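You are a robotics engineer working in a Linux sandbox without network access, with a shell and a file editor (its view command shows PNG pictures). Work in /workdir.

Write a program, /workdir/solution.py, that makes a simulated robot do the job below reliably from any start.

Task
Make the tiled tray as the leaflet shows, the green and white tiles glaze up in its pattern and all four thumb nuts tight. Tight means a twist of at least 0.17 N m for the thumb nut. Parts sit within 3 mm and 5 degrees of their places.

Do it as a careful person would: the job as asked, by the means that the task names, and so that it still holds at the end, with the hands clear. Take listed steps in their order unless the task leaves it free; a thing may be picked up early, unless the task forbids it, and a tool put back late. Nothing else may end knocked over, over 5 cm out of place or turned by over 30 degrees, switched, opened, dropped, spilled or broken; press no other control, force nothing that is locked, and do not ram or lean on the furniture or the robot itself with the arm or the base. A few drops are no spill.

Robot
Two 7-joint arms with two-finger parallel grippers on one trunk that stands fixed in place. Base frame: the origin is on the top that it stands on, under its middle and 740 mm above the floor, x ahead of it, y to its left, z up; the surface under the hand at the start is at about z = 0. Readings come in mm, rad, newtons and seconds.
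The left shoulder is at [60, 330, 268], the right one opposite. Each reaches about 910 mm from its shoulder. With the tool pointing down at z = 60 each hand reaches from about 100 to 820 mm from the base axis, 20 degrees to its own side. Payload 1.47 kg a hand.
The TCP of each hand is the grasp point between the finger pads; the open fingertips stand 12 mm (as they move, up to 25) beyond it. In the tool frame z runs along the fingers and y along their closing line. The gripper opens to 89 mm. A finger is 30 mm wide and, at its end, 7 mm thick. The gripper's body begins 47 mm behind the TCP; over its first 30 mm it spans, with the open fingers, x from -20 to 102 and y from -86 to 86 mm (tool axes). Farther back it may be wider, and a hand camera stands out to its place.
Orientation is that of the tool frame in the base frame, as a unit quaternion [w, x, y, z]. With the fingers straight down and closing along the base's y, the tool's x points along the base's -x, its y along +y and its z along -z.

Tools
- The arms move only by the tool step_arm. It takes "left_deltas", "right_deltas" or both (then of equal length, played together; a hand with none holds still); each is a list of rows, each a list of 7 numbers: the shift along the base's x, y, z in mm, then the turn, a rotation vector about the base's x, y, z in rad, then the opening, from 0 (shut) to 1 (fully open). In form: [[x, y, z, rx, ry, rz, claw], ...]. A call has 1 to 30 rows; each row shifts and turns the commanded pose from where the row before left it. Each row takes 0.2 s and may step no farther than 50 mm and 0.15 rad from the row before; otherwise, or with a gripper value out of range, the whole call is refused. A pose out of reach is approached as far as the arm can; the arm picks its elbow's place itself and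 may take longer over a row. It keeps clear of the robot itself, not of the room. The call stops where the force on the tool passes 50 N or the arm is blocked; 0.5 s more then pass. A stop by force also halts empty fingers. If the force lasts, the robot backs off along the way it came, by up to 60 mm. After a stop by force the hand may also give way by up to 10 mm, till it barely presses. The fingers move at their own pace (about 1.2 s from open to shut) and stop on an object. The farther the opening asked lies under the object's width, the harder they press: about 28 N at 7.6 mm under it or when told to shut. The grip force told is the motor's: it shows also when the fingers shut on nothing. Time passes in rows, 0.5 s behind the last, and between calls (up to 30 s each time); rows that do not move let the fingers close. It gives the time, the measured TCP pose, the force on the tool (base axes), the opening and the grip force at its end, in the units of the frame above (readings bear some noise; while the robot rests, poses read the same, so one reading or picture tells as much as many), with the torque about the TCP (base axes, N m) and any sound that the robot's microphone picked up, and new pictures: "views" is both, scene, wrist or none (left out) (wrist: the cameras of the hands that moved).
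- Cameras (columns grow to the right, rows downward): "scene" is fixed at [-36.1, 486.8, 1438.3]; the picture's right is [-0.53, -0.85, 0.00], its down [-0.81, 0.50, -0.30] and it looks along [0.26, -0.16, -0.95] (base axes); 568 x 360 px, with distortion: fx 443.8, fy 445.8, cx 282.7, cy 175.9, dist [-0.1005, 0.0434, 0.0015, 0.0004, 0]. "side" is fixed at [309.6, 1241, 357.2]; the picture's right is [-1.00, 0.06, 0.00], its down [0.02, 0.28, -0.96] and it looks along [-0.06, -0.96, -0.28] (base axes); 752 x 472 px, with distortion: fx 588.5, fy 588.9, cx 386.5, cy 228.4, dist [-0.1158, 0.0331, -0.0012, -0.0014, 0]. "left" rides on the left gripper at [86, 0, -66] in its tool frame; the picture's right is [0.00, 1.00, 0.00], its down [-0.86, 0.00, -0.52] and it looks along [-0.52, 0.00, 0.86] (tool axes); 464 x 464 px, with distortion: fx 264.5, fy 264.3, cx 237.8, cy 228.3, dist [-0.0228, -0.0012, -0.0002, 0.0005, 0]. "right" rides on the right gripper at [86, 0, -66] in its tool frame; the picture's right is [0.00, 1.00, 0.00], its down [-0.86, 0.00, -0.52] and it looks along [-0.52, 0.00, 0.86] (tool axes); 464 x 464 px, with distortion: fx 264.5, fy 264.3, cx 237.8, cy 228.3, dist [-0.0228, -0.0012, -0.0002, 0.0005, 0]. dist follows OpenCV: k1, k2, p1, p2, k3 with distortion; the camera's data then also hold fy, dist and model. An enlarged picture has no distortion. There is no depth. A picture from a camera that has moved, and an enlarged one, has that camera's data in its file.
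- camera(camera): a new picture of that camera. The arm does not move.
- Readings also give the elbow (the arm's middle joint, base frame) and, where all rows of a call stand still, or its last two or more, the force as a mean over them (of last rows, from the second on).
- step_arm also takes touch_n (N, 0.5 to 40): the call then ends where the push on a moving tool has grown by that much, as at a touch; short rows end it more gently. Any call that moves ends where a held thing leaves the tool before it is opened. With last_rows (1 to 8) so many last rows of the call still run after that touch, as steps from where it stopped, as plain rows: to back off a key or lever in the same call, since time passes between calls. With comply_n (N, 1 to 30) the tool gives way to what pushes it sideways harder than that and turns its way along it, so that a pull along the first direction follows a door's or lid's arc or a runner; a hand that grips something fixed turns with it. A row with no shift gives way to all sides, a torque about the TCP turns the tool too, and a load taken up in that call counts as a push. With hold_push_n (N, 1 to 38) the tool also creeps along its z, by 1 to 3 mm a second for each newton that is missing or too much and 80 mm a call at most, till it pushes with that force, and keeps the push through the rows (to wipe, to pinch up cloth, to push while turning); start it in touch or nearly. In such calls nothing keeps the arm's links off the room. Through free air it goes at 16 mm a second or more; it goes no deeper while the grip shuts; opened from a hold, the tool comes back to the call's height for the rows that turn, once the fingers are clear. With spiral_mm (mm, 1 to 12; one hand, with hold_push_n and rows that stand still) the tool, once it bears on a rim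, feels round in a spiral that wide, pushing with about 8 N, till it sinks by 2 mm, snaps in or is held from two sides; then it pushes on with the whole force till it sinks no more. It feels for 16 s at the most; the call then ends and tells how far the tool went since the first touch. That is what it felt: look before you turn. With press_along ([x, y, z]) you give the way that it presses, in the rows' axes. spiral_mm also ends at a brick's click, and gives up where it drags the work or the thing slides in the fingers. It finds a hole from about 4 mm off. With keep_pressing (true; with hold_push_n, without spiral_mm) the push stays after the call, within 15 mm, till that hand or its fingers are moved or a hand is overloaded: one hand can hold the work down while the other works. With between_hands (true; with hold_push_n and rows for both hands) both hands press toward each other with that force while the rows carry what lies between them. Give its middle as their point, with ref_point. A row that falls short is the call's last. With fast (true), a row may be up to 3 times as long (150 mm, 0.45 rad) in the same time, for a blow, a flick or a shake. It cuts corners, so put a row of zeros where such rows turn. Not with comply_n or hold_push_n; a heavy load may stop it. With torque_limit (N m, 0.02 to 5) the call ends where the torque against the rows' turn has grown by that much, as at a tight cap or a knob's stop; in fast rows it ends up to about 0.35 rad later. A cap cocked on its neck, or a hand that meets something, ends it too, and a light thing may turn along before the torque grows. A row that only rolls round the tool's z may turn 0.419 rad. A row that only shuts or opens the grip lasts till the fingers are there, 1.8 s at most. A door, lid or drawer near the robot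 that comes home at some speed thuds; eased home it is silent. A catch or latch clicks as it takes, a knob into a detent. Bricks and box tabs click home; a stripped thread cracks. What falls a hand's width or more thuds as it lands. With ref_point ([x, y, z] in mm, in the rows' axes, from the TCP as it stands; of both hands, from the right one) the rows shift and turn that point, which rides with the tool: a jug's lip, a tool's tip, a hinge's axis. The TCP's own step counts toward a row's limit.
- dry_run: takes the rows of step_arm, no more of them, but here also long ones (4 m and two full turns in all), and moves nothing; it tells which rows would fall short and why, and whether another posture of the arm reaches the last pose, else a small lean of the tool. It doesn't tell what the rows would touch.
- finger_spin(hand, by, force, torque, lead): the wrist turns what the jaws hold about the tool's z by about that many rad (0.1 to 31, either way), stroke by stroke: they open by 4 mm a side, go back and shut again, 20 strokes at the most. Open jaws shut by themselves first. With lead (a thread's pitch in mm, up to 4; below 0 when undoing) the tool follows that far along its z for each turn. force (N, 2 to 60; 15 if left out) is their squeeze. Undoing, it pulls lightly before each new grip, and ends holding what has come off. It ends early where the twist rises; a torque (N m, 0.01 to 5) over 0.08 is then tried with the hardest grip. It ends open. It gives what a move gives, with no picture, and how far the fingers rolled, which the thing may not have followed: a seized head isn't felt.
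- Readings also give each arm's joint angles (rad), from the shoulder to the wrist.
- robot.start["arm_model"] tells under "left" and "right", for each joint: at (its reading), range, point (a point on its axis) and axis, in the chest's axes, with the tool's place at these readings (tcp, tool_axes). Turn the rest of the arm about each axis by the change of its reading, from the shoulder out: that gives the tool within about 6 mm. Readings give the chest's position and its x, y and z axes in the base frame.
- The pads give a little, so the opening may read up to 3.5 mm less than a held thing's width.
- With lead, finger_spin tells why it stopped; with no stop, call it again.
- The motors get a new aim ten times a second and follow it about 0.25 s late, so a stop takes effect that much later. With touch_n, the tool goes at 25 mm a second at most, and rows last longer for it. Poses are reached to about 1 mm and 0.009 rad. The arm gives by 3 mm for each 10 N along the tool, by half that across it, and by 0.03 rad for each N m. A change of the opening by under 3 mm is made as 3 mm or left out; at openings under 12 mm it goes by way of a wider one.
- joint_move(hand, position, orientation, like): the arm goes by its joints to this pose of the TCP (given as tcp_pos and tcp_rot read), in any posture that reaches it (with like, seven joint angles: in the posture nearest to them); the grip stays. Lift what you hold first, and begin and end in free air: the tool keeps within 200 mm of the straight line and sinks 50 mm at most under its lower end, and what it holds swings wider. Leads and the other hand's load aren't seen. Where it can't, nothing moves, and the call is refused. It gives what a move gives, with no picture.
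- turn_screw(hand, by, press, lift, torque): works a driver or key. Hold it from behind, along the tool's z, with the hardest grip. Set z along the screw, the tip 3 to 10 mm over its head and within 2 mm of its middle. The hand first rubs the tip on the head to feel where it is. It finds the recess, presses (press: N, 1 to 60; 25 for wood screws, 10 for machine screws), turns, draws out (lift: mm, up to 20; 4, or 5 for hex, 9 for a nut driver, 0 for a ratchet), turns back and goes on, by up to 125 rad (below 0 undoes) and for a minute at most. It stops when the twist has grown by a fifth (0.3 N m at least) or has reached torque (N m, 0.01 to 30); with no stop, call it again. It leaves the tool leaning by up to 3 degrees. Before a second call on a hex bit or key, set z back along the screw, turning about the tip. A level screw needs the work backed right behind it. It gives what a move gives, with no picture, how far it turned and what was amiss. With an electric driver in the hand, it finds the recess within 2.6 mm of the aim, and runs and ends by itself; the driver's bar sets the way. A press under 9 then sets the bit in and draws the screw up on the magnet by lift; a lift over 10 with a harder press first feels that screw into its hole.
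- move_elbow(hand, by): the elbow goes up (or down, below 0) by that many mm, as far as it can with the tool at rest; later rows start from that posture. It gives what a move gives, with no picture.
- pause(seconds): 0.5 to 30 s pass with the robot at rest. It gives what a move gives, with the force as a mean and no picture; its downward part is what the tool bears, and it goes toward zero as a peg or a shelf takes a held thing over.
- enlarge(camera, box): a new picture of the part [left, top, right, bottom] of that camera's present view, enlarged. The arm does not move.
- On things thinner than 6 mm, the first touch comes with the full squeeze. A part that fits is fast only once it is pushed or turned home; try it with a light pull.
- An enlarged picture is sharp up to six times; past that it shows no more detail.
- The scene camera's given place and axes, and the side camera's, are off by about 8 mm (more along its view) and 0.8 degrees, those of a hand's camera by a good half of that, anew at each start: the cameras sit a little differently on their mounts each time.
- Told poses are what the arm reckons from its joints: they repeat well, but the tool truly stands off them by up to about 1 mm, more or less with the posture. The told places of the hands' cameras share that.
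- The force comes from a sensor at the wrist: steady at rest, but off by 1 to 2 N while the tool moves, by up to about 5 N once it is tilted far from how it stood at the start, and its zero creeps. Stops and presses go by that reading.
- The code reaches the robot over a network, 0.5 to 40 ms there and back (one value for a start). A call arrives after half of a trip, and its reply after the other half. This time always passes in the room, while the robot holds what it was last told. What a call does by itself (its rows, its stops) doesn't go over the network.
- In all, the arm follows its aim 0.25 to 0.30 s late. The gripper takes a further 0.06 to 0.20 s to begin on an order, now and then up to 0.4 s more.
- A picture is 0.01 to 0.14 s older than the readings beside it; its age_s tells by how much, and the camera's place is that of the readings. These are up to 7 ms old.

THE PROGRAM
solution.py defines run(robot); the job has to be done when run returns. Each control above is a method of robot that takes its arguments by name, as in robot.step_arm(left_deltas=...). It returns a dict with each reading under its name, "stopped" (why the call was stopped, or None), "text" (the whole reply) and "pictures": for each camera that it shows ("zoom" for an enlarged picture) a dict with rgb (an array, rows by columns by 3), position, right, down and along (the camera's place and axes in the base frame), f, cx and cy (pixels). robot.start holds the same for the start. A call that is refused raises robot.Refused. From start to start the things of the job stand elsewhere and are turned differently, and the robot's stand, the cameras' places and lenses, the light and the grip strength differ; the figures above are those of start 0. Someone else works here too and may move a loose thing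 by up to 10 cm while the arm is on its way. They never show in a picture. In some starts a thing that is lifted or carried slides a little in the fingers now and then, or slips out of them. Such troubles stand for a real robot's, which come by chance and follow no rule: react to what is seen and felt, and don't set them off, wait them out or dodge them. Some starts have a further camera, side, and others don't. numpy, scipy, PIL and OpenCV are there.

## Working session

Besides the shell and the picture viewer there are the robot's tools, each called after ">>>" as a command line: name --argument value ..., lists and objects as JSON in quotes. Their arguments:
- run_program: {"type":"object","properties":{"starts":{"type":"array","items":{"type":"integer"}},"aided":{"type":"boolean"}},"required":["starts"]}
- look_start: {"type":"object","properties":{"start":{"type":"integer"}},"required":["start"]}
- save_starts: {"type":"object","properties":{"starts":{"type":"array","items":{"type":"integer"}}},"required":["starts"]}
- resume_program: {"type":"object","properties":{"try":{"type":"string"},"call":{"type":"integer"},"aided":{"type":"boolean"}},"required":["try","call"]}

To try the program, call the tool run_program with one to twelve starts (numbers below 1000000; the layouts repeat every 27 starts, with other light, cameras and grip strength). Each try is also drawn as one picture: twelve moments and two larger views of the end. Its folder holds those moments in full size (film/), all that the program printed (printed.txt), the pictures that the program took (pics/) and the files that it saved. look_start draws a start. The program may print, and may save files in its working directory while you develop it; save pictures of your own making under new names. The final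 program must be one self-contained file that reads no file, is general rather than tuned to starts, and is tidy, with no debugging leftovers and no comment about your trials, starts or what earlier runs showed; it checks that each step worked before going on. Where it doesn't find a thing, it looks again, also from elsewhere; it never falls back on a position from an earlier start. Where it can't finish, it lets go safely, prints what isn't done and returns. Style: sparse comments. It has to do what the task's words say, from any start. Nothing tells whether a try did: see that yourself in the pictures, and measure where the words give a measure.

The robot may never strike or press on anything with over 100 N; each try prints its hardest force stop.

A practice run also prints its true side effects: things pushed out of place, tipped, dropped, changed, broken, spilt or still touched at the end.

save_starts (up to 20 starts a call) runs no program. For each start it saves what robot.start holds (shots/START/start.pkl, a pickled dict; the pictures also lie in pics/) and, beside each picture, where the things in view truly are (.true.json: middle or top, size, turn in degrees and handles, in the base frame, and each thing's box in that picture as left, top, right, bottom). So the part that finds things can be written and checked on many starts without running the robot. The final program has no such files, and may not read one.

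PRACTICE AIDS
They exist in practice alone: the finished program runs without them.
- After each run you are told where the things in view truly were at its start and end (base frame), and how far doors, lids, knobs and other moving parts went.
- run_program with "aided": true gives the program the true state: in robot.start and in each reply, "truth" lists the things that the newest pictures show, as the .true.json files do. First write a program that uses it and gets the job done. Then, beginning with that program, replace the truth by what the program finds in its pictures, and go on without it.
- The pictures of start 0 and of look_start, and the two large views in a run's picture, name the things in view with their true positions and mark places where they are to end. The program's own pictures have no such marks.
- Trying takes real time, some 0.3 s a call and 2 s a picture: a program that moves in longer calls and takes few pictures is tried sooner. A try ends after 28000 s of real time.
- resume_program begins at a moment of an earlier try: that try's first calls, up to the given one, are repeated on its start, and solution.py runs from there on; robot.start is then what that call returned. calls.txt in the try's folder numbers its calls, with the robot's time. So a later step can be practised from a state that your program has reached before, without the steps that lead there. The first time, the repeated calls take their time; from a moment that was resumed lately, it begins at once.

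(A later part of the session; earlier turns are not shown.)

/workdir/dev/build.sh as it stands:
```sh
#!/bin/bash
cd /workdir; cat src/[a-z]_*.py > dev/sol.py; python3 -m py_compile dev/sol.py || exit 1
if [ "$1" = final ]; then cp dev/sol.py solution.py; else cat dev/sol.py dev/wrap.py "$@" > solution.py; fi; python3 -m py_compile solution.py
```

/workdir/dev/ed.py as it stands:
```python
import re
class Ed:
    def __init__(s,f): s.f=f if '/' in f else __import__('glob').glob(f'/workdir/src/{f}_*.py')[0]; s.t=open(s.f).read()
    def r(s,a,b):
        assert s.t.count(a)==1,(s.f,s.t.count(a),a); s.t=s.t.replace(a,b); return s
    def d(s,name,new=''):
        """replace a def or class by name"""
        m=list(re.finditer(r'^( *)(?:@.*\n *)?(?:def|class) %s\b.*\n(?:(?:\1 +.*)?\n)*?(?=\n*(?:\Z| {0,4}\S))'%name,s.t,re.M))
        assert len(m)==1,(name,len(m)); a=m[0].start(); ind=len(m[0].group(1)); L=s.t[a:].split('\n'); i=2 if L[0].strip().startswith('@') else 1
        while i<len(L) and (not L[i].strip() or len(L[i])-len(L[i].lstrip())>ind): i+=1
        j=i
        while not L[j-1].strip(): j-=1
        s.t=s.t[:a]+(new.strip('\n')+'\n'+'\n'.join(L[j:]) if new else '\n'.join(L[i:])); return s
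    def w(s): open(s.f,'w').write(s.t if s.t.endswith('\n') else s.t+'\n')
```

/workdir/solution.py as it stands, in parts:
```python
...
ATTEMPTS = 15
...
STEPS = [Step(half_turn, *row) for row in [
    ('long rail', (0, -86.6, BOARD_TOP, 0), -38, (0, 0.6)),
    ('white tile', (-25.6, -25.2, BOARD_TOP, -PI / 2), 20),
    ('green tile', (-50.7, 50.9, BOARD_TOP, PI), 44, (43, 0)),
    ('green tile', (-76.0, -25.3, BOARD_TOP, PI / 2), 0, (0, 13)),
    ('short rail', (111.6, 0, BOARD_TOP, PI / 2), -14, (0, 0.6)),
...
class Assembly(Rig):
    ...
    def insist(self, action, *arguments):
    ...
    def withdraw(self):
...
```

```bash
cd /workdir; cat src/a_vision.py
```

```text
"""Assembles the tiled tray: long rails, white tiles, green tiles, short rails, thumb nuts.

Lengths are in mm, angles in rad, poses are 4x4 matrices in the base frame.
A part's frame has x along its length and its origin in the middle of its underside.
"""
import itertools
import time
from collections import namedtuple
from contextlib import suppress
from functools import lru_cache

import cv2
import numpy as np
from numpy.linalg import inv, norm
from scipy import ndimage
from scipy.spatial.distance import cdist
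from scipy.spatial.transform import Rotation

PI = np.pi
RING = np.array([[np.cos(a), np.sin(a), 0] for a in np.arange(48) * PI / 24])

# ---------------------------------------------------------------- the kit

BOARD_TOP, RAIL_TOP, STUD_TOP, REST_TOP = 10, 30, 37, 12
STUDS = [(u, v) for u in (-111, 111) for v in (-86, 86)]
NUT_RADIUS, NUT_HEIGHT, NUT_BORE, COLLAR_RADIUS, COLLAR_HEIGHT = 10.8, 16, 3.1, 6.5, 4
BOXES = {
    'board': [(-120, -95, 0, 120, 95, BOARD_TOP)]
             + [(u - 3, v - 3, 0, u + 3, v + 3, STUD_TOP) for u, v in STUDS],
    'long rail': [(-120, -9, 0, 120, 9, 10), (-101.5, -9, 0, 101.5, 9, 20)],
    'short rail': [(-95, -9, 10, 95, 9, 20), (-76.5, -9, 0, 76.5, 9, 20)],
    'white tile': [(-50, -24.5, 0, 50, 24.5, 9)],
    'green tile': [(-50, -24.5, 0, 50, 24.5, 9)],
    'thumb nut': [(-11, -6, 0, 11, 6, NUT_HEIGHT), (-6, -11, 0, 6, 11, NUT_HEIGHT)],
}
KIT = {'long rail': 2, 'short rail': 2, 'white tile': 2, 'green tile': 4, 'thumb nut': 4}
FINGERTIPS = {'long rail': 6, 'short rail': 11, 'white tile': 2, 'green tile': 2, 'thumb nut': 6}
GLIMPSED, SURVEYED, EXAMINED = range(3)
OTHER, TABLE, PLY, WOOD, BRASS, GREEN, WHITE, UNSEEN = range(8)
MATERIAL = {'board': PLY, 'long rail': WOOD, 'short rail': WOOD,
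            'white tile': WHITE, 'green tile': GREEN, 'thumb nut': BRASS}
ROUNDING = {PLY: 0.6, WOOD: 0.6, WHITE: 1.2, GREEN: 1.2, BRASS: 1.3}


# ---------------------------------------------------------------- geometry

def pose(x=0.0, y=0.0, z=0.0, yaw=0.0):
    c, s = np.cos(yaw), np.sin(yaw)
    return np.array([[c, -s, 0, x], [s, c, 0, y], [0, 0, 1, z], [0, 0, 0, 1.0]])


def twist(six):
    T = np.eye(4)
    T[:3, :3] = cv2.Rodrigues(np.array(six[3:6], float))[0]
    T[:3, 3] = six[:3]
    return T


def tipped(about_x=0.0, about_y=0.0):
    return twist([0, 0, 0, about_x, 0, 0]) @ twist([0, 0, 0, 0, about_y, 0])


def apply(T, points):
    return np.asarray(points, float) @ T[:3, :3].T + T[:3, 3]


def yaw_of(T):
    return np.arctan2(-T[0, 1], T[1, 1])


def wrap(angle, period=2 * PI):
    return (angle + period / 2) % period - period / 2


def unit(vectors):
    return vectors / np.maximum(norm(vectors, axis=-1, keepdims=True), 1e-9)


def cheapest(options):
    return min(options, key=lambda option: option[0])


def best(options):
    return max(options, key=lambda option: option[0])


def difference(a, b):
    """Shift and rotation vector, in base axes, that lead from pose a to pose b."""
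    turn = Rotation.from_matrix(b[:3, :3] @ a[:3, :3].T).as_rotvec()
    return np.r_[b[:3, 3] - a[:3, 3], turn]


def apart(a, b):
    return norm(difference(a, b) * [1, 1, 1, 100, 100, 100])


def advanced(T, six):
    out = twist(six)
    out[:3, :3] = out[:3, :3] @ T[:3, :3]
    out[:3, 3] += T[:3, 3]
    return out


def between(a, b, step, turn):
    """Poses at even steps from just after a up to b."""
    six = difference(a, b)
    count = int(max(norm(six[:3]) / step, norm(six[3:]) / turn)) + 1
    return [advanced(a, six * (i + 1) / count) for i in range(count)]


def box_points(boxes, step):
    """Points that fill the boxes, their corners included."""
    grids = [np.meshgrid(*[np.linspace(b[i], b[i + 3], int((b[i + 3] - b[i]) / step) + 2) for i in range(3)])
             for b in boxes]
    return np.vstack([np.stack(grid, -1).reshape(-1, 3) for grid in grids])


def tip_reach(opening):
    """How far the fingertips stand beyond the TCP; the fingers swing on links."""
    return np.sqrt(55 ** 2 - (opening / 2 - 8.9) ** 2) - 29.6


def finger_boxes(opening):
    y, z = opening / 2, tip_reach(opening)
    one = [(-15, y, z - 8, 15, y + 7, z), (-16, y, z - 42, 16, y + 13, z - 8),
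           (-19, y + 2, z - 60, 19, y + 27, z - 38), (-19, min(y + 2, 14), -72, 19, y + 42, z - 54)]
    return np.array(one + [(a, -e, c, d, -b, f) for a, b, c, d, e, f in one])


def box_distance(boxes, points):
    """Signed distance of points from a body made of boxes."""
    d = np.maximum(boxes[:, :3] - points[..., None, :], points[..., None, :] - boxes[:, 3:])
    return (norm(np.maximum(d, 0), axis=-1) + np.minimum(d.max(-1), 0)).min(-1)


class Part:
    """A part that has toppled is kept as an upright one in its place, with toppled as its true z axis."""

    def __init__(self, kind, T, inlaid=False):
        self.kind, self.T, self.material, self.is_tile = kind, T, MATERIAL[kind], 'tile' in kind
        self.trust, self.inlaid, self.toppled, self.clutter = GLIMPSED, inlaid, None, np.zeros((0, 3))
        self.boxes = np.array(BOXES[kind], float)
        self.body = self.boxes[:1] if kind == 'board' else self.boxes
        self.size = self.body[:, 3:].max(0) - self.body[:, :3].min(0)

    @property
    def centre(self):
        return apply(self.T, [0, 0, self.size[2] / 2])

    @property
    def top(self):
        return apply(self.T, box_points(self.boxes, 1000))[:, 2].max() + 12 * (self.toppled is not None)

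    def points(self, step):
        return apply(self.T, box_points(self.body, step))

    def distance(self, points):
        return box_distance(self.boxes, apply(inv(self.T), points))

    def hit(self, eye, points):
        """Where the rays from the eye enter the part: 1 at the points, inf for a miss."""
        back = inv(self.T)
        origin = apply(back, eye)
        ray = (apply(back, points) - origin)[:, None] + 1e-9
        a, b = (self.boxes[:, :3] - origin) / ray, (self.boxes[:, 3:] - origin) / ray
        near, far = np.minimum(a, b).max(-1), np.maximum(a, b).min(-1)
        return np.where(near < far, near, np.inf).min(-1)

    def outline(self, eye):
        """Points of the silhouette (of an inlaid tile, of its top) in the part's frame, with tangents and normals."""
        eye, r = apply(inv(self.T), eye), ROUNDING[self.material]
        rows = []
        if self.material == BRASS:
            for radius, z, side in ((COLLAR_RADIUS, 0, -1), (NUT_RADIUS, COLLAR_HEIGHT, -1), (NUT_RADIUS, NUT_HEIGHT, 1)):
                p = RING * (radius - r) + [0, 0, z - side * r]
                on = (((eye - p) * RING).sum(1) > 0) != (side * (eye[2] - z) > 0)
                if radius < NUT_RADIUS:
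                    on &= norm((p * (eye[2] - COLLAR_HEIGHT) + eye * COLLAR_HEIGHT)[:, :2], axis=1) > NUT_RADIUS * abs(eye[2])
                rows.append(np.c_[p, np.cross([0, 0, 1], RING), RING + [0, 0, side]][on])
            for out, z in itertools.product(unit(np.cross([[0, 0, 1], [0, 0, -1]], eye)), range(7, 14)):
                rows.append(np.r_[out[:2] * (NUT_RADIUS - r), z, 0, 0, 1, out])
        else:
            for box, (a, b, c) in itertools.product(self.body, ((0, 1, 2), (1, 0, 2), (2, 0, 1))):
                ends, n = {-1: box[:3] + r, 1: box[3:] - r}, int(5 + (box[a + 3] - box[a]) / 5)
                for sb, sc in itertools.product((-1, 1), repeat=2):
                    faces_b, faces_c = sb * (eye[b] - ends[sb][b]) > 0, sc * (eye[c] - ends[sc][c]) > 0
                    if (faces_c and c == 2) if self.inlaid else faces_b != faces_c:
                        edge = np.zeros((n, 9))
                        edge[:, a] = np.linspace(ends[-1][a] + 1.5, ends[1][a] - 1.5, n)
                        edge[:, [b, c, 3 + a, 6 + b, 6 + c]] = ends[sb][b], ends[sc][c], 1, sb, sc * (not faces_c)
                        rows.append(edge[1::3] if a == 2 else edge)
        p, tangent, away = np.split(np.vstack(rows), 3, axis=1)
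        out = unit(np.cross(tangent, p - eye))
        out *= np.sign((out * away).sum(1, keepdims=True))
        return p + r * out, tangent, out


def size_of(kind):
    return Part(kind, pose()).size


def bore_outline(top):
    return RING[::2] * NUT_BORE + [0, 0, NUT_HEIGHT * top], np.cross([0, 0, 1], RING[::2]), -RING[::2]


# ---------------------------------------------------------------- pictures

def chroma(rgb):
    """Log ratios red to green and green to blue, and log brightness."""
    log = np.log(rgb + 8)
    return np.stack([log[..., 0] - log[..., 1], log[..., 1] - log[..., 2], log[..., 1]], -1)


def table_colour(colours, last):
    a, b, light = np.moveaxis(colours, -1, 0)
    if last is None:
        pink = (a > 0.08) & (a < 0.45) & (abs(b) < 0.2) & (a - b > 0.05)
    else:
        pink = np.hypot(a - last[0], b - last[1]) < 0.08
    pink &= light > 4.2
    if pink.mean() > 0.08:
        return np.median(colours[pink], 0)
    return np.array([0.23, 0.03, 5.0]) if last is None else last


def materials(colours):
    """The material of each pixel, from its colour relative to the table's."""
    a, b, light = np.moveaxis(colours, -1, 0)
    return np.select(
        [(a < -0.33) & (b > 0.02),
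         (b > 0.57) | ((b > 0.46) & (a < -0.02)),
         (b > 0.13) & (a < 0.3) & (a > 0.22 * b - 0.07),
         (b > 0.13) & (a < 0.3),
         (a < -0.125) & (light > -0.25),
         (abs(a) < 0.125) & (b > -0.13) & (light > -1.1)],
        [GREEN, BRASS, WOOD, PLY, WHITE, TABLE], OTHER).astype(np.uint8)


def camera_pose(picture):
    u, _, v = np.linalg.svd(np.array([picture[k] for k in ('right', 'down', 'along')], float).T)
    T = pose(*picture['position'])
    T[:3, :3] = u @ v
    return T


class View:
    def __init__(self, picture, error=np.eye(4), table=None):
        self.told = camera_pose(picture)
        self.T = self.told @ error
        self.focal = np.array([picture['f'], picture.get('fy', picture['f'])])
        self.middle = np.array([picture['cx'], picture['cy']]) - 0.5
        self.lens = picture.get('dist', np.zeros(5))
        self.rgb = cv2.GaussianBlur(np.asarray(picture['rgb'], np.float32), (0, 0), 0.6)
        colours = chroma(self.rgb)
        self.table = table_colour(colours, table)
        self.labels = materials(colours - self.table)
        if np.median(self.rgb[..., 0]) > 250:  # overexposed, so only a tinge of the table's pink is left
            self.labels[(self.labels == WHITE) & (colours[..., 0] > colours[..., 1].clip(0) + 0.012)] = TABLE
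        self.labels[[0, 1, -2, -1]] = self.labels[:, [0, 1, -2, -1]] = UNSEEN
        self.tool, self.loads = None, []

    @property
    def eye(self):
        return self.T[:3, 3]

    def paint(self, image, T, boxes, value):
        corners = self.project(apply(T, box_points(boxes, 1000)))
        cv2.fillConvexPoly(image, cv2.convexHull(corners.round().astype(np.int32)), value)

    def hide_fingers(self, opening, margin):
        for box in finger_boxes(opening):
            self.paint(self.labels, self.tool, [box + np.repeat([-margin, margin], 3)], UNSEEN)

    def project(self, points):
        q = (np.asarray(points) - self.eye) @ self.T[:3, :3]
        depth = np.maximum(q[..., 2], 1.0)
        x, y = q[..., 0] / depth, q[..., 1] / depth
        r2 = np.minimum(x * x + y * y, 2.5)
        k1, k2, p1, p2, k3 = self.lens
        gain = 1 + r2 * (k1 + r2 * (k2 + r2 * k3)) + 2 * (p1 * y.clip(-2, 2) + p2 * x.clip(-2, 2))
        return np.stack([x * gain + p2 * r2, y * gain + p1 * r2], -1) * self.focal + self.middle

    def label(self, pixels, image=None):
        at = np.rint(np.clip(pixels, 0, np.array(self.labels.shape[::-1]) - 1)).astype(int)
        return (self.labels if image is None else image)[at[..., 1], at[..., 0]]

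    def label_at(self, points):
        return self.label(self.project(points))

    def covered(self, parts, margin):
        """The pixels that show one of the parts, taken that much wider."""
        mask = np.zeros_like(self.labels)
        for part in parts:
            self.paint(mask, part.T, part.boxes + np.array([-1, -1, 0, 1, 1, 0]) * margin, 1)
        return mask


def likeness(labels, material):
    """1 where the labels show that material, less for those that it is mistaken for."""
    table = np.zeros(UNSEEN + 1)
    table[material] = 1
    for other, value in {BRASS: {WOOD: 0.8, PLY: 0.75}, WOOD: {BRASS: 0.8, PLY: 0.4},
                         PLY: {WOOD: 0.6, BRASS: 0.6, WHITE: 0.5}, GREEN: {WHITE: 0.3}}.get(material, {}).items():
        table[other] = value
    return table[labels]


# ---------------------------------------------------------------- fitting shapes to edges

Edges = namedtuple('Edges', 'view points pixels normals found weights tangents share')
Fit = namedtuple('Fit', 'support share spread agreement')


def find_edges(view, part, others, reach):
    """Looks across the part's visible silhouette, reach mm to either side, for its edge."""
    local, tangent, out = part.outline(view.eye)
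    rim = len(local)
    facing = unit(view.eye - part.centre) @ part.T[:3, 2]
    if part.material == BRASS and reach < 4 and norm(part.centre - view.eye) < 230 and abs(facing) > 0.55:
        local, tangent, out = (np.vstack(pair) for pair in zip((local, tangent, out), bore_outline(facing > 0)))
    points, beside = apply(part.T, local), apply(part.T, local + 0.9 * out)
    pixels = view.project(points)
    along = unit(view.project(apply(part.T, local + 0.2 * tangent)) - pixels)
    normals = np.c_[-along[:, 1], along[:, 0]]
    scale = ((view.project(beside) - pixels) * normals).sum(1) / 0.9
    normals *= np.sign(scale)[:, None]
    visible = (view.label(pixels + 3 * normals) != UNSEEN) & (view.label(pixels - 3 * normals) != UNSEEN)
    outermost = np.isinf(part.hit(view.eye, beside)) | (part.material == BRASS)
    real = outermost | part.inlaid
    for other in others:
        if other is not part:
            visible &= other.hit(view.eye, 2 * points - beside) > 0.997
            if other.material == part.material:
                visible &= (other.hit(view.eye, beside) > 1.25) & (other.distance(points) > 4.5)
    keep = visible & real
    points, pixels, along, normals = points[keep], pixels[keep], along[keep], normals[keep]
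    share = keep.sum() / max(real.sum(), 1)
    if not keep.any():
        return Edges(view, points, pixels, normals, keep[keep], scale[keep], tangent[keep], share)

    bore = np.flatnonzero(keep) >= rim
    span = np.clip(reach * abs(scale[keep]), 2.5, 60)[:, None]
    offsets = np.arange(-int(2 * span.max()) - 10, int(2 * span.max()) + 11) / 2
    line = pixels[:, None] + offsets[:, None] * normals[:, None]
    profile = sum(cv2.remap(view.rgb, (line + k * along[:, None]).astype(np.float32), None, cv2.INTER_LINEAR,
                            borderMode=cv2.BORDER_REPLICATE) for k in (-1, 0, 1)) / 3
    labels = view.label(line)
    like = likeness(labels, part.material)
    like[bore] = profile[bore, :, 1] > 0.55 * profile[bore, :, 1].max(1, keepdims=True)
    like = ndimage.uniform_filter1d(like, 7, axis=1)
    inner, outer = like[:, 5:-15], like[:, 15:-5]
    colours = chroma(profile) * [1.5, 1.5, 0.8]
    if part.material == GREEN:  # as dark as the joints between tiles, so only its hue tells it from them
        profile = colours = profile @ [[-0.0125], [0.025], [-0.0125]]
    step = norm(colours[:, 7:-13] - colours[:, 13:-7], axis=2)
    offsets = offsets[10:-10]
    score = step / (step + 0.3) * (0.15 + inner) * (1.15 - outer) * (1 - 0.4 * (offsets / span) ** 2)
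    hidden = ndimage.maximum_filter1d(labels, 9, axis=1)[:, 10:-10] == UNSEEN
    score[(abs(offsets) > span) | hidden] = 0
    peak, rows = score.argmax(1), np.arange(len(points))

    window = profile[rows[:, None], peak[:, None] + np.arange(5, 16)]
    slope = np.einsum('ijk,ik->ij', np.diff(window, axis=1), window[:, -1] - window[:, 0]).clip(0) ** 2
    fine = slope @ (np.arange(10) / 2 - 2.25) / np.maximum(slope.sum(1), 1e-6)
    found = (score[rows, peak] > 0.07) & (step[rows, peak] > 0.1)
    weights = np.where(points[:, 2] > part.centre[2], 1.0, 0.4) * np.where(outermost[keep], 1.0, 0.25)
    return Edges(view, points, pixels + (offsets[peak] + fine)[:, None] * normals, normals,
                 found, weights, tangent[keep], share)


def misfit(edges, motion=np.eye(4)):
    return np.concatenate([((e.view.project(apply(motion, e.points)) - e.pixels) * e.normals).sum(1)
                           for e in edges])


def solve(residual, x, sigma, edges, reach):
    """Robust Gauss-Newton with a prior around zero; gives x and its covariance."""
    trust = np.concatenate([e.found * e.weights for e in edges])
    prior = np.diag(1 / sigma ** 2)
    for scale in np.geomspace(max(2 * reach, 1), max(reach / 4, 0.6), 4):
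        r = residual(x)
        jacobian = np.stack([(residual(x + d) - r) / 1e-5 for d in np.eye(len(x)) * 1e-5], 1)
        step = np.zeros(len(x))
        for _ in range(4):
            weighted = jacobian.T * trust / (1 + ((r + jacobian @ step) / (2 * scale)) ** 2) ** 2
            covariance = inv(weighted @ jacobian + prior)
            step = -covariance @ (weighted @ r + prior @ x)
        x = x + step
    return x, covariance


def reaches(first):
    return [r for r in (24, 12, 6, 3) if r <= first] + [1.2, 1.2]


def fit(views, parts, others, sigma, reach):
    """Moves the parts as one body onto their edges; sigma is its freedom in the first part's axes."""
    frame = parts[0].T @ pose(z=parts[0].size[2] / 2)
    back, before = inv(frame), [p.T for p in parts]
    x, sigma = np.zeros(6), np.array(sigma, float)
    for r in reaches(reach):
        undo = frame @ inv(twist(x)) @ back
        edges = [find_edges(v, p, [*parts, *others, *v.loads], r) for v in views for p in parts]
        x, covariance = solve(lambda y: misfit(edges, frame @ twist(y) @ back @ undo), x, sigma, edges, r)
        for p, T in zip(parts, before):
            p.T = frame @ twist(x) @ back @ T
    slack = np.concatenate([np.maximum(1.3, 0.6 * e.view.focal[0] / norm(e.points - e.view.eye, axis=1))
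                            for e in edges])
    off = np.where(np.concatenate([e.found for e in edges]), abs(misfit(edges, frame @ twist(x) @ back @ undo)) / slack, 9)
    tangents = abs(np.vstack([e.tangents for e in edges]))
    groups = [tangents[:, 0] > 0.7, tangents[:, 1] > 0.7] if len(parts) == 1 else [tangents[:, 2] < 0.7]
    weights = np.concatenate([e.weights for e in edges])
    support = min([np.average(off[g] < 1, weights=weights[g]) for g in groups if g.sum() > 3], default=0.0)
    return Fit(support, np.mean([e.share for e in edges]), np.sqrt(covariance.diagonal()[:2].max()),
               weights @ np.exp(-off ** 2 / 2) / max(weights.sum(), 1))


def fit_mount(views, board, play):
    """Finds how a hand camera truly sits on its mount, from views of the board, whose place has that much play.

    The tool stands off its told pose too: by a tilt that all the views share, and by a little more in each.
    """
    sigma = np.r_[[8] * 3, [0.012] * 3, play, play, play / 150, 0.005, 0.005, ([0.25] * 3 + [0.0012] * 3) * len(views)]
    start, x = board.T, 0 * sigma

    def place(y):
        for v, own in zip(views, y[11:].reshape(-1, 6)):
            v.T = advanced(v.tool, own + [0, 0, 0, y[9], y[10], 0]) @ inv(v.tool) @ v.told @ twist(y)
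        return start @ pose(y[6], y[7], 0, y[8])

    for r in [24] + reaches(24):
        undo = inv(board.T)
        edges = [find_edges(v, board, [], r) for v in views]
        edges = [e._replace(weights=e.points[:, 2] > BOARD_TOP - 2) for e in edges]  # the foot is lost in shadow
        x, _ = solve(lambda y: misfit(edges, place(y) @ undo), x, sigma, edges, r)
        board.T = place(x)
    close = [(e.found & (abs(misfit([e], board.T @ undo)) < 1.5))[e.weights] for e in edges]
    return twist(x), min(good.sum() / max(len(good), 30) for good in close)


def colour_match(view, part, others):
    """How well the part's inside has its colour, and how much of its surroundings is table."""
    grid = box_points([np.r_[-0.36 * part.size[:2], 0, 0.36 * part.size[:2], 0]], 6)
    points = apply(part.T, grid + [0, 0, part.size[2] * 0.7])
    labels = view.label_at(points)
    seen = labels != UNSEEN
    for other in others:
        if other is not part:
            seen &= other.hit(view.eye, points) > 0.98
    local, _, out = part.outline(view.eye)
    around = view.label_at(apply(part.T, local + 7 * out))
    inside = likeness(labels[seen], part.material).sum() / max(seen.sum(), 1)
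    return inside, np.sum(around == TABLE) / max(np.sum(around != UNSEEN), 1)


def flat(z_play=0.5):
    return [15, 15, z_play, 0.002, 0.002, 0.2]


def blobs(view, labels, heights, step=2.0):
    """Rectangles (pose, length, width) round the places that show those labels at all the heights."""
    radius = min(1.5 * view.eye[2], 520)
    axis = np.arange(-radius, radius, step)
    x, y = np.meshgrid(axis + view.eye[0], axis + view.eye[1])
    mask = np.all([np.isin(view.label_at(np.dstack([x, y, 0 * x + z])), labels) for z in heights], 0)
    mask = cv2.morphologyEx(ndimage.binary_fill_holes(mask).astype(np.uint8), cv2.MORPH_OPEN, np.ones((3, 3)))
    for contour in cv2.findContours(mask, cv2.RETR_EXTERNAL, cv2.CHAIN_APPROX_NONE)[0]:
        (cx, cy), (a, b), angle = cv2.minAreaRect(contour)
        yaw = np.radians(angle if a > b else angle + 90)
        yield pose(x[0, 0] + cx * step, y[0, 0] + cy * step, 0, yaw), (max(a, b) + 1) * step, (min(a, b) + 1) * step


def candidates(view):
    for T, length, width in blobs(view, (WOOD, BRASS), (5, 10, 15)):
        if 150 < length < 275 and 10 < width < 38:
            yield [Part(kind, T) for kind in ('long rail', 'short rail')]
    for T, length, width in blobs(view, (WOOD, BRASS, PLY), (9,)):
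        if length < 48 and 16 < width < 32:
            yield [Part('thumb nut', T)]
    for kind in ('white tile', 'green tile'):
        for T, length, width in blobs(view, (MATERIAL[kind],), (REST_TOP + 4, REST_TOP + 8)):
            if 80 < length < 122 and 36 < width < 68:
                yield [Part(kind, T @ pose(z=REST_TOP))]


def fit_lying(view, part, others):
    """Fits a part in the plane that it lies in; a tile's rounded edges make its size a poor guide to its height."""
    before, height = part.T, part.centre[2]
    result = fit([view], [part], others, flat(6 if part.is_tile else 0.5), 6)
    ray = part.centre - view.eye
    part.T = pose(*ray * (height - part.centre[2]) / ray[2]) @ part.T
    part.T = advanced(before, difference(before, part.T) * [1, 1, 0, 0, 0, 1])
    return result


def discover(view, known):
    """Parts that lie flat in the picture and aren't among the known ones."""
    new = []
    for options in candidates(view):
        if any(p.distance(options[0].centre) < 6 for p in known + new):
            continue
        rated = []
        for part in options:
            result = fit_lying(view, part, known)
            inside, on_table = colour_match(view, part, known)
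            ends = view.label_at(apply(part.T, [[side * (part.size[0] / 2 + 4), 0, 9] for side in (-1, 1)]))
            whole = result.share > 0.7 and result.spread < 3 and UNSEEN not in ends
            if whole and result.support > 0.7 and inside > 0.72 and on_table > 0.4:
                rated.append((result.support + inside, part))
        if rated:
            new.append(best(rated)[1])
    return new


def plane(near, radius, step, z):
    return np.mgrid[-radius:radius + 1:step, -radius:radius + 1:step, :1].transpose(1, 2, 3, 0)[:, :, 0] + [*near[:2], z]


def match(grid, inside, outside, kind, yaws, band):
    """The pose on the grid that has the most of one image inside the part and of the other in a band round it."""
    step = round(grid[1, 0, 0] - grid[0, 0, 0])
    n = int((norm(size_of(kind)[:2]) / 2 + band) / step)
    patch, matches = plane((0, 0), n * step, step, 9.5), []
    for yaw in yaws:
        distance = Part(kind, pose(yaw=yaw)).distance(patch)
        score = sum(cv2.filter2D(image.astype(np.float32), -1, mask / mask.sum(), borderType=cv2.BORDER_CONSTANT)
                    for image, mask in ((inside, distance < 1), (outside, (distance > 3) & (distance < band))))
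        row, column = np.unravel_index(score.argmax(), score.shape)
        matches.append((score.max(), pose(*grid[row, column], yaw)))
    return best(matches)


def recognise(views, guess, known):
    """Tries each way in which a fallen part can come to rest; gives the best one's agreement and the part."""
    middle = pose(z=10 if guess.material == BRASS else guess.size[2] / 2)
    if guess.material == BRASS:
        ways = [(pose(yaw=yaw) @ tipped(0, tilt), (0.02 + 0.2 * np.sin(tilt), 0.02))
                for tilt, yaw in [(0, 0), (PI, 0), *itertools.product((0.87, PI / 2), np.arange(8) * PI / 4)]]
    elif guess.material == WOOD:
        ways = [(tipped(roll), (0.02, 0.1)) for roll in np.arange(4) * PI / 2]
    else:
        ways = [(tipped(*tilt), (0.1, 0.1)) for tilt in [(0, 0), (0.7, 0), (-0.7, 0), *0.25 * RING[::12, :2]]]
    trials = []
    for way, play in ways:
        part = Part(guess.kind, guess.T @ middle @ way @ inv(middle))
        for reach in (12 if part.is_tile else 6, 3):
            result = fit(views, [part], known, [15, 15, 15, *play, 0.1], reach)
        colour = np.median([colour_match(view, part, known)[0] for view in views])
        trials.append((result.agreement - max(0.7 - colour, 0), part))
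    return best(trials)


def stand_in(part):
    """Poses a fallen part like an upright one that the fingers would take at the same spot."""
    T, up = part.T, part.T[:3, 2]
    roll, (x, y, z) = np.arctan2(T[2, 1], T[2, 2]), apply(T, [0, 0, 10])
    if part.material == BRASS:
        if up[2] < 0.85:
            part.T, part.toppled = pose(x, y, z - (9 if up[2] > -0.7 else 7), np.arctan2(up[1], up[0])), up
    elif part.material == WOOD:
        part.T = T @ pose(z=10) @ tipped(-roll) @ pose(z=-10)
        if z < 13:
            part.T = pose(x, y, 0, yaw_of(part.T))
        if abs(roll) > PI / 4:
            part.T, part.toppled = part.T @ pose(z=9.5 - FINGERTIPS[part.kind]), up
    elif abs(roll) > 0.12:
        heel, low_edge = max(min(abs(roll), 0.25), abs(roll) - 0.45), pose(0, -np.copysign(24.5, roll), 9)
        part.T = T @ low_edge @ tipped(np.copysign(heel, roll) - roll) @ inv(low_edge) @ pose(z=11 * heel - 1)
        part.toppled = up
```

```bash
cd /workdir; cat src/c_bench.py; sed -n 286,308p src/e_job.py
```

```text
# ---------------------------------------------------------------- what is known of the table

VOXEL, CELL, HEADROOM = 20, 10, 265
CORNER = np.array([-400, -1100, 30])


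class Bench:
    """The parts, the table's top as last seen, and the space that the cameras have seen to be empty."""

    def __init__(self):
        self.voxels = np.mgrid[-400:1201:VOXEL, -1100:1101:VOXEL, 30:311:VOXEL].transpose(1, 2, 3, 0)
        self.cells = np.mgrid[-400:1201:CELL, -1100:1101:CELL, 8:9].transpose(1, 2, 3, 0)[:, :, 0]
        self.empty = np.zeros(self.voxels.shape[:3], bool)
        self.depth = np.zeros(self.voxels.shape[:3])
        self.seen = np.full(self.cells.shape[:2], UNSEEN, np.uint8)
        self.top = np.zeros(self.cells.shape[:2], bool)
        self.unsearched = np.ones(self.cells.shape[:2])
        self.board, self.placed, self.loose, self.rests, self.last_loss = None, {}, [], [], None

    @property
    def tray(self):
        return [self.board, *self.placed.values()] if self.board else []

    @property
    def parts(self):
        return self.tray + self.loose

    @property
    def rails(self):
        return [p for p in self.tray if p.material == WOOD]

    def known(self, kind):
        return [p for p in self.parts if p.kind == kind]

    def lying(self, kind):
        return [p for p in self.loose if p.kind == kind]

    def chart(self, view):
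        """Enters what the view shows of the table's top and of the space over it."""
        labels, slant = view.label_at(self.cells), norm((self.cells - view.eye)[..., :2], axis=-1) / view.eye[2]
        hidden = (wider_than(labels == WHITE, 80) | wider_than(labels != TABLE, 150)) & ~np.isin(labels, (TABLE, PLY))
        np.copyto(self.seen, labels, where=(labels != UNSEEN) & ~hidden & (slant < np.where(self.seen == UNSEEN, 2.2, 1.2)))
        regions, _ = ndimage.label(opened(self.seen == TABLE, 4))
        large = (np.bincount(regions.ravel()) > 80)[regions] & (regions > 0)
        if large.any():
            hull = cv2.convexHull(np.argwhere(large | self.top)[:, ::-1].astype(np.int32))
            self.top = cv2.fillConvexPoly(np.zeros_like(self.seen), hull, 1) > 0

        berth = view.label(view.project(self.voxels), ndimage.distance_transform_edt(self.open_sight(view)))
        self.empty |= berth * norm(self.voxels - view.eye, axis=-1) / view.focal[0] > VOXEL / 2
        empty = (self.empty | (self.voxels[..., 2] > HEADROOM)) & self.top[::2, ::2, None]
        bodies, _ = ndimage.label(~empty, np.ones((3, 3, 3)))
        empty |= ~np.isin(bodies, bodies[..., 0])  # nothing floats
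        self.depth = VOXEL * np.where(empty, 0.25 - ndimage.distance_transform_edt(empty),
                                      ndimage.distance_transform_edt(~empty) - 0.75)

    def open_sight(self, view):
        """The pixels that show the table or a known part; from the fixed camera, only an arm can hide such a part."""
        fixed = view.tool is None
        covered = view.covered(self.parts, 20 if fixed else 8) > 0
        clear = ~opened(~opened(view.labels == TABLE, 5) & ~covered, 11) & (view.labels != UNSEEN)
        pale = opened(np.isin(view.labels, (WHITE, OTHER)), 3)
        return clear if fixed else clear & ~ndimage.binary_propagation(opened(pale & ~covered, 17), mask=pale)

    def hazard(self, points):
        """How deep the points lie in space that isn't known to be empty; below zero if they stay out."""
        return ndimage.map_coordinates(self.depth, ((points - CORNER) / VOXEL).T, order=1, mode='nearest').T

    def room(self, keep_off):
        """For each cell, how far the table is bare round it."""
        bare = (self.seen == TABLE) & self.top
        for part in [*self.parts, *self.rests, *keep_off]:
            bare[bare] = part.distance(self.cells[bare]) > (35 if part.kind == 'board' else 5)
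        return CELL * ndimage.distance_transform_edt(bare)

    def vacate(self, part):
        if part.T[2, 3] < 5:
            self.seen[self.top & (part.distance(self.cells) < 20)] = TABLE

    @staticmethod
    def read(chart, points):
        return ndimage.map_coordinates(chart, ((points - CORNER)[:, :2] / CELL).T, order=1)

    def level(self, part):
        """A tile's slope is hard to see, but it can't have one if its middle is down on what lies under it."""
        floors = [p.T[2, 3] + p.size[2] for p in self.parts if p.distance(np.r_[part.centre[:2], p.centre[2]]) < 0]
        floors += [REST_TOP for rest in self.rests if rest.distance(part.centre) < 10]
        if part.is_tile and tilt_of(part.T) < 0.17 and abs(part.T[2, 3] - max(floors, default=0)) < 2:
            part.T = pose(*part.centre[:2], max(floors, default=0), yaw_of(part.T))

    def settle(self, part):
        """Sets a level part down on the table, on a rest or on the part that it lies on."""
        footprint = part.points(12) * [1, 1, 0]
        below = [p for p in self.parts if p is not part and p.distance(footprint + [0, 0, p.centre[2]]).min() < 0]
        levels = [0] + ([p.T[2, 3] + p.size[2] for p in below] or [REST_TOP * part.is_tile])
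        height = max(part.T[2, 3] + 1.5 * part.is_tile, 0)
        level = min(levels, key=lambda z: abs(z - height))
        if abs(level - height) < 4 + 2 * part.is_tile and tilt_of(part.T) * part.size[0] < 7.5:
            part.T = pose(*part.T[:2, 3], level, yaw_of(part.T))

    def refit(self, view, part):
        """Measures a loose part anew, or drops it if it is gone; True if the view shows it about where it was."""
        others = [p for p in self.parts if p is not part]
        trial, colour = Part(part.kind, part.T), colour_match(view, part, others)[0]
        result = fit_lying(view, trial, others)
        fitted = result.support > 0.7 and result.spread < 2 and colour_match(view, trial, others)[0] > 0.7
        if fitted and part.toppled is None:
            part.T = trial.T
        if not fitted and result.share > 0.5 and colour < 0.35:
            self.loose.remove(part)
        return fitted or (part.trust == EXAMINED and colour > 0.6)

    def refresh(self, view, wanted=None):
        """Brings the loose parts up to date; gives those that the view has shown clearly."""
        far = [p for p in self.loose if p is not wanted
               and (view.label_at(p.centre) == UNSEEN or norm((p.centre - view.eye)[:2]) > 1.1 * view.eye[2])]
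        sure = [p for p in list(self.loose) if p not in far and self.refit(view, p)]
        for part in discover(view, self.tray + sure + far):
            part.trust = max([GLIMPSED] + [min(p.trust, SURVEYED) for p in self.lying(part.kind)
                                           if norm(p.centre - part.centre) < 4])
            self.loose = [p for p in self.loose if p in sure or p.distance(part.points(10)).min() > 0] + [part]
            sure.append(part)
        return sure

    def rummage(self, views, kind, near, radius, decoys=()):
        """A rough guess at a fallen part round that point, from colour that no known part accounts for."""
        material, size, images = MATERIAL[kind], size_of(kind), []
        worth = np.full(UNSEEN + 1, -1.0)
        worth[[WOOD, PLY, BRASS]] = {BRASS: (0.2, 0, 1), WOOD: (1, -0.5, 1)}.get(material, -1)
        worth[[material, UNSEEN]] = 1, 0
        for view in views:
            known = view.covered([p for p in [*self.parts, *decoys] if p.material == material], 2)
            images.append(np.minimum(worth[view.labels], 1 - 0.9 * known))
        matches, yaws = [], np.arange(0, PI, PI if material == BRASS else 14 / size[0])
        for z in (8, 18, 28, 38, 48) if len(views) > 1 else (18,):
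            grid = plane(near, radius, 3, z)
            image = np.mean([view.label(view.project(grid), image) for view, image in zip(views, images)], 0)
            inside = np.where(self.hazard(plane(near, radius, 3, 90)) < 10, image, -1)
            matches.append(match(grid, inside, -1.5 * (image - 0.2).clip(0), kind, yaws, 16))
        score, T = best(matches)
        return score, Part(kind, T @ pose(z=-0.6 * size[2]))

    def clutter_round(self, views, part):
        """Points of the tile rests near the part."""
        grid = plane(part.centre, int(part.size[0] / 2 + 40), 4, REST_TOP - 1)
        labels = np.array([view.label(view.project(grid), np.where(view.covered(self.parts, 3), UNSEEN, view.labels))
                           for view in views])
        return grid[np.isin(labels, (WOOD, PLY)).any(0) & (labels != TABLE).all(0)]

    def is_heaped(self, part):
        """Whether the part lies on the tray or on another part."""
        return clearance(part.points(8) - [0, 0, 5], [p for p in self.parts if p.centre[2] < part.centre[2] - 3]) < -1.5

    def slideway(self, tile, goal):
        """Poses that take the tile as near to the goal as the parts beside it allow."""
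        beside = [p for p in self.parts[1:] if p is not tile and p.T[2, 3] < tile.centre[2] < p.top]
        fine, path = np.array([1, 1, 0, 0, 0, 0.008]), [tile.T]

        def cost(T):
            return apart(T, goal) + 3 * sum(max(overlap(T, tile.size, p) + 0.7, 0) for p in beside)

        while True:
            onward = difference(path[-1], goal).clip(-3 * fine, 3 * fine)
            moves = itertools.product(*[{0, -small, small, large} for small, large in zip(fine, onward)])
            T = min((advanced(path[-1], move) for move in moves), key=cost)
            if cost(T) > cost(path[-1]) - 0.01:
                return path + [goal] if apart(path[-1], goal) < 2 else path
            path.append(T)

    def confirm(self, view, part):
        """Whether the view shows a part of the tray about where it should be; a tile's place is taken from it."""
        others = [p for p in self.parts if p is not part]
        for reach in (3, 12) if part.is_tile else (3,):
            trial = Part(part.kind, part.T, part.is_tile)
            result = fit([view], [trial], others, flat(0.3), reach)
            if result.support > 0.6 and colour_match(view, trial, others)[0] > 0.6:
                if not part.is_tile:
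                    return True
                if result.spread < 1:
                    part.T = pose(*trial.T[:2, 3], BOARD_TOP, yaw_of(trial.T))
                    return True
        return False

    def forget(self, part):
        """Gives the part up for lost, and marks its surroundings as the place to look for it."""
        self.loose = [p for p in self.loose if p is not part]
        self.placed = {step: p for step, p in self.placed.items() if p is not part}
        distance = norm((self.cells - part.centre)[..., :2], axis=-1)
        self.seen[distance < 60], self.unsearched[distance < 300], self.last_loss = part.material, 1, part.centre

    def track(self, view, play=2, support=0.65, share=0):
        """Measures the tray anew, by its tiles too if a load blocks the view; False if it isn't about where it was."""
        frame = [self.board, *self.rails] + [p for p in self.tray if p.is_tile and view.loads]
        trial = [Part(p.kind, p.T, p.is_tile) for p in frame]
        freedom = play * np.array([1, 1, 0.5, 0.001, 0.001, 0.005])
        result = fit([view], trial, [p for p in self.parts if p not in frame], freedom, play + 1)
        if result.support < support or result.spread > 3 or result.share < share:
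            return False
        self.move_tray(pose(*trial[0].T[:2, 3], 0, yaw_of(trial[0].T)))
        return True

    def find_tray(self, view, near):
        """Matches the tray's rectangle of colour round that point, then fits it to its edges."""
        grid, before = plane(near, 320, 5, BOARD_TOP), self.board.T
        labels = view.label(view.project(grid), np.where(view.covered(view.loads, 2), UNSEEN, view.labels))
        image = np.isin(labels, [WOOD] + [p.material for p in self.tray]).astype(float) - (labels == TABLE)
        _, T = match(grid, image, -0.4 * image, 'board', yaw_of(before) + np.arange(-15, 15) * PI / 30, 20)
        self.move_tray(raised(T, -BOARD_TOP))
        if self.track(view, 20, 0.6, 0.35):
            return True
        self.move_tray(before)
        return False

    def move_tray(self, T):
        motion = T @ inv(self.board.T)
        for part in self.tray:
            part.T = motion @ part.T

    def lead(self, kinds):
        """The most promising place to look for parts of those kinds, and how often it has been searched."""
        open_cells = self.top.copy()
        for part in self.parts if 'board' not in kinds else []:
            open_cells[open_cells] = part.distance(self.cells[open_cells]) > 20
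        promise = [ndimage.gaussian_filter((8 * likeness(self.seen, MATERIAL[kind]) ** 2 + 0.3 * (self.seen != TABLE))
                                           * open_cells, np.sqrt(size_of(kind)[1]) / 3) for kind in kinds]
        cell = (np.max(promise, 0) * self.unsearched).argmax()
        point, searched = self.cells.reshape(-1, 3)[cell], round(-np.log(self.unsearched.flat[cell]))
        self.unsearched[norm(self.cells - point, axis=-1) < 100] /= np.e
        return point, searched


def opened(mask, width):
    return ndimage.grey_opening(mask, size=(width, width))


def wider_than(mask, width):
    """The regions of a mask of cells that are at least that wide."""
    core = ndimage.distance_transform_edt(mask) > width / 2 / CELL
    return core.any() & (ndimage.distance_transform_edt(~core) < width / 2 / CELL + 2)


def overlap(T, size, part):
    """How deep a rectangle at that pose cuts into the part, seen from above; below zero if they are apart."""
    axes = np.vstack([T[:2, :2].T, part.T[:2, :2].T])
    widths = abs(axes @ T[:2, :2]) @ size[:2] + abs(axes @ part.T[:2, :2]) @ part.size[:2]
    return (widths / 2 - abs(axes @ (T - part.T)[:2, 3])).min()


def clearance(points, parts):
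    middle = points.mean(0)
    radius = norm(points - middle, axis=1).max() + 60
    return min([p.distance(points).min() for p in parts if norm(p.centre - middle) < radius + norm(p.size) / 2] + [60])
            T = rail.T @ pose(z=1.5, yaw=turn) @ grip_for('short rail', shift)
            risk = max(self.risk(arm, T, body, self.bench.loose), self.risk(arm, motion @ T, body))
            options.append((risk + self.effort(arm, T) + 0.002 * abs(shift), arm, rail, T))
        return cheapest(options)

    def haul(self, goal):
        bench, (_, arm, rail, T) = self.bench, self.hauling(goal)
        motion = goal @ inv(bench.board.T)
        self.travel(arm, T, 32)
        self.make_way(arm, [motion @ T])
        arm.sink(raised(T, 14))
        if arm.touch(T, 0, 3) > 2.5 or abs(arm.grip(rail.size[1] - 10) - rail.size[1]) > 4:
            raise Mishap("the fingers missed the tray's rail")
        arm.line(motion @ arm.T, 5, 0.02)
        bench.vacate(bench.board)
        bench.move_tray(goal)
        arm.shift(*2.5 * unit(rail.centre - bench.board.centre)[:2])
        arm.grip(rail.size[1] + 8)
        self.rise(arm)

    # ------------------------------------------------------------ the steps

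    def position_tray(self, step):
```

```bash
cd /workdir; python3 - <<'EOF'
import sys; sys.path.insert(0,'/workdir/dev')
from ed import Ed
Ed('e').r("""        self.tight = set()

""","""        self.tight = set()
        self.troubles = Mishap, robot.Refused, ValueError, cv2.error  # the last two: a picture can't be measured

""").r("""            except (Mishap, self.robot.Refused) as trouble:
                if attempt == ATTEMPTS - 1:
                    raise
""","""            except self.troubles as trouble:
                if attempt == ATTEMPTS - 1:
                    raise
                print(f'Trying again: {trouble}.')
""").r("""            job.insist(job.build, STEPS[:count])
    except (Mishap, robot.Refused) as trouble:
""","""            job.insist(job.build, STEPS[:count])
        print('The tray is finished.')
    except job.troubles as trouble:
""").r("""        job.withdraw()
    except (Mishap, robot.Refused) as trouble:
""","""        job.withdraw()
    except job.troubles as trouble:
""").w()
EOF
dev/build.sh final; rm -rf keep/src_043; cp -r src keep/src_043; tail -45 solution.py; awk 'length>125' solution.py | wc -l
```

```text
    def insist(self, action, *arguments):
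        self.failed_aims, self.failed_picks = [], []
        for attempt in range(ATTEMPTS):
            try:
                if attempt:
                    self.free_hands()
                    if all(arm.calibrated for arm in self.arms):
                        if not self.bench.track(self.look_at(self.bench.board.centre, CLOSE)):
                            self.relocate_tray()
                        self.take_stock()
                        self.inspect()
                return action(*arguments)
            except self.troubles as trouble:
                if attempt == ATTEMPTS - 1:
                    raise
                print(f'Trying again: {trouble}.')
                if self.aim:
                    self.failed_aims += [self.aim] * (3 if isinstance(trouble, Blocked) else 1)

    def withdraw(self):
        try:
            self.free_hands()
        finally:
            for arm in self.arms:
                if arm.load:
                    arm.line(raised(arm.T, -arm.T[2, 3]), 3, touch_n=3)
                    self.release(arm, 6)
                arm.line(raised(arm.T, max(CLOSE - arm.T[2, 3], 0)))


def run(robot):
    job = Assembly(robot)
    try:
        job.insist(job.survey)
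        job.choose_first_side()
        for count in range(1, len(STEPS) + 1):
            job.insist(job.build, STEPS[:count])
        print('The tray is finished.')
    except job.troubles as trouble:
        left = [step.kind for step in STEPS if step not in (job.tight if step.kind == 'thumb nut' else job.bench.placed)]
        print(f'The tray is not finished: {trouble}. Still to be fitted: {", ".join(left) or "nothing"}.')
    try:
        job.withdraw()
    except job.troubles as trouble:
        print(f'The hands may not be clear: {trouble}.')
2
```

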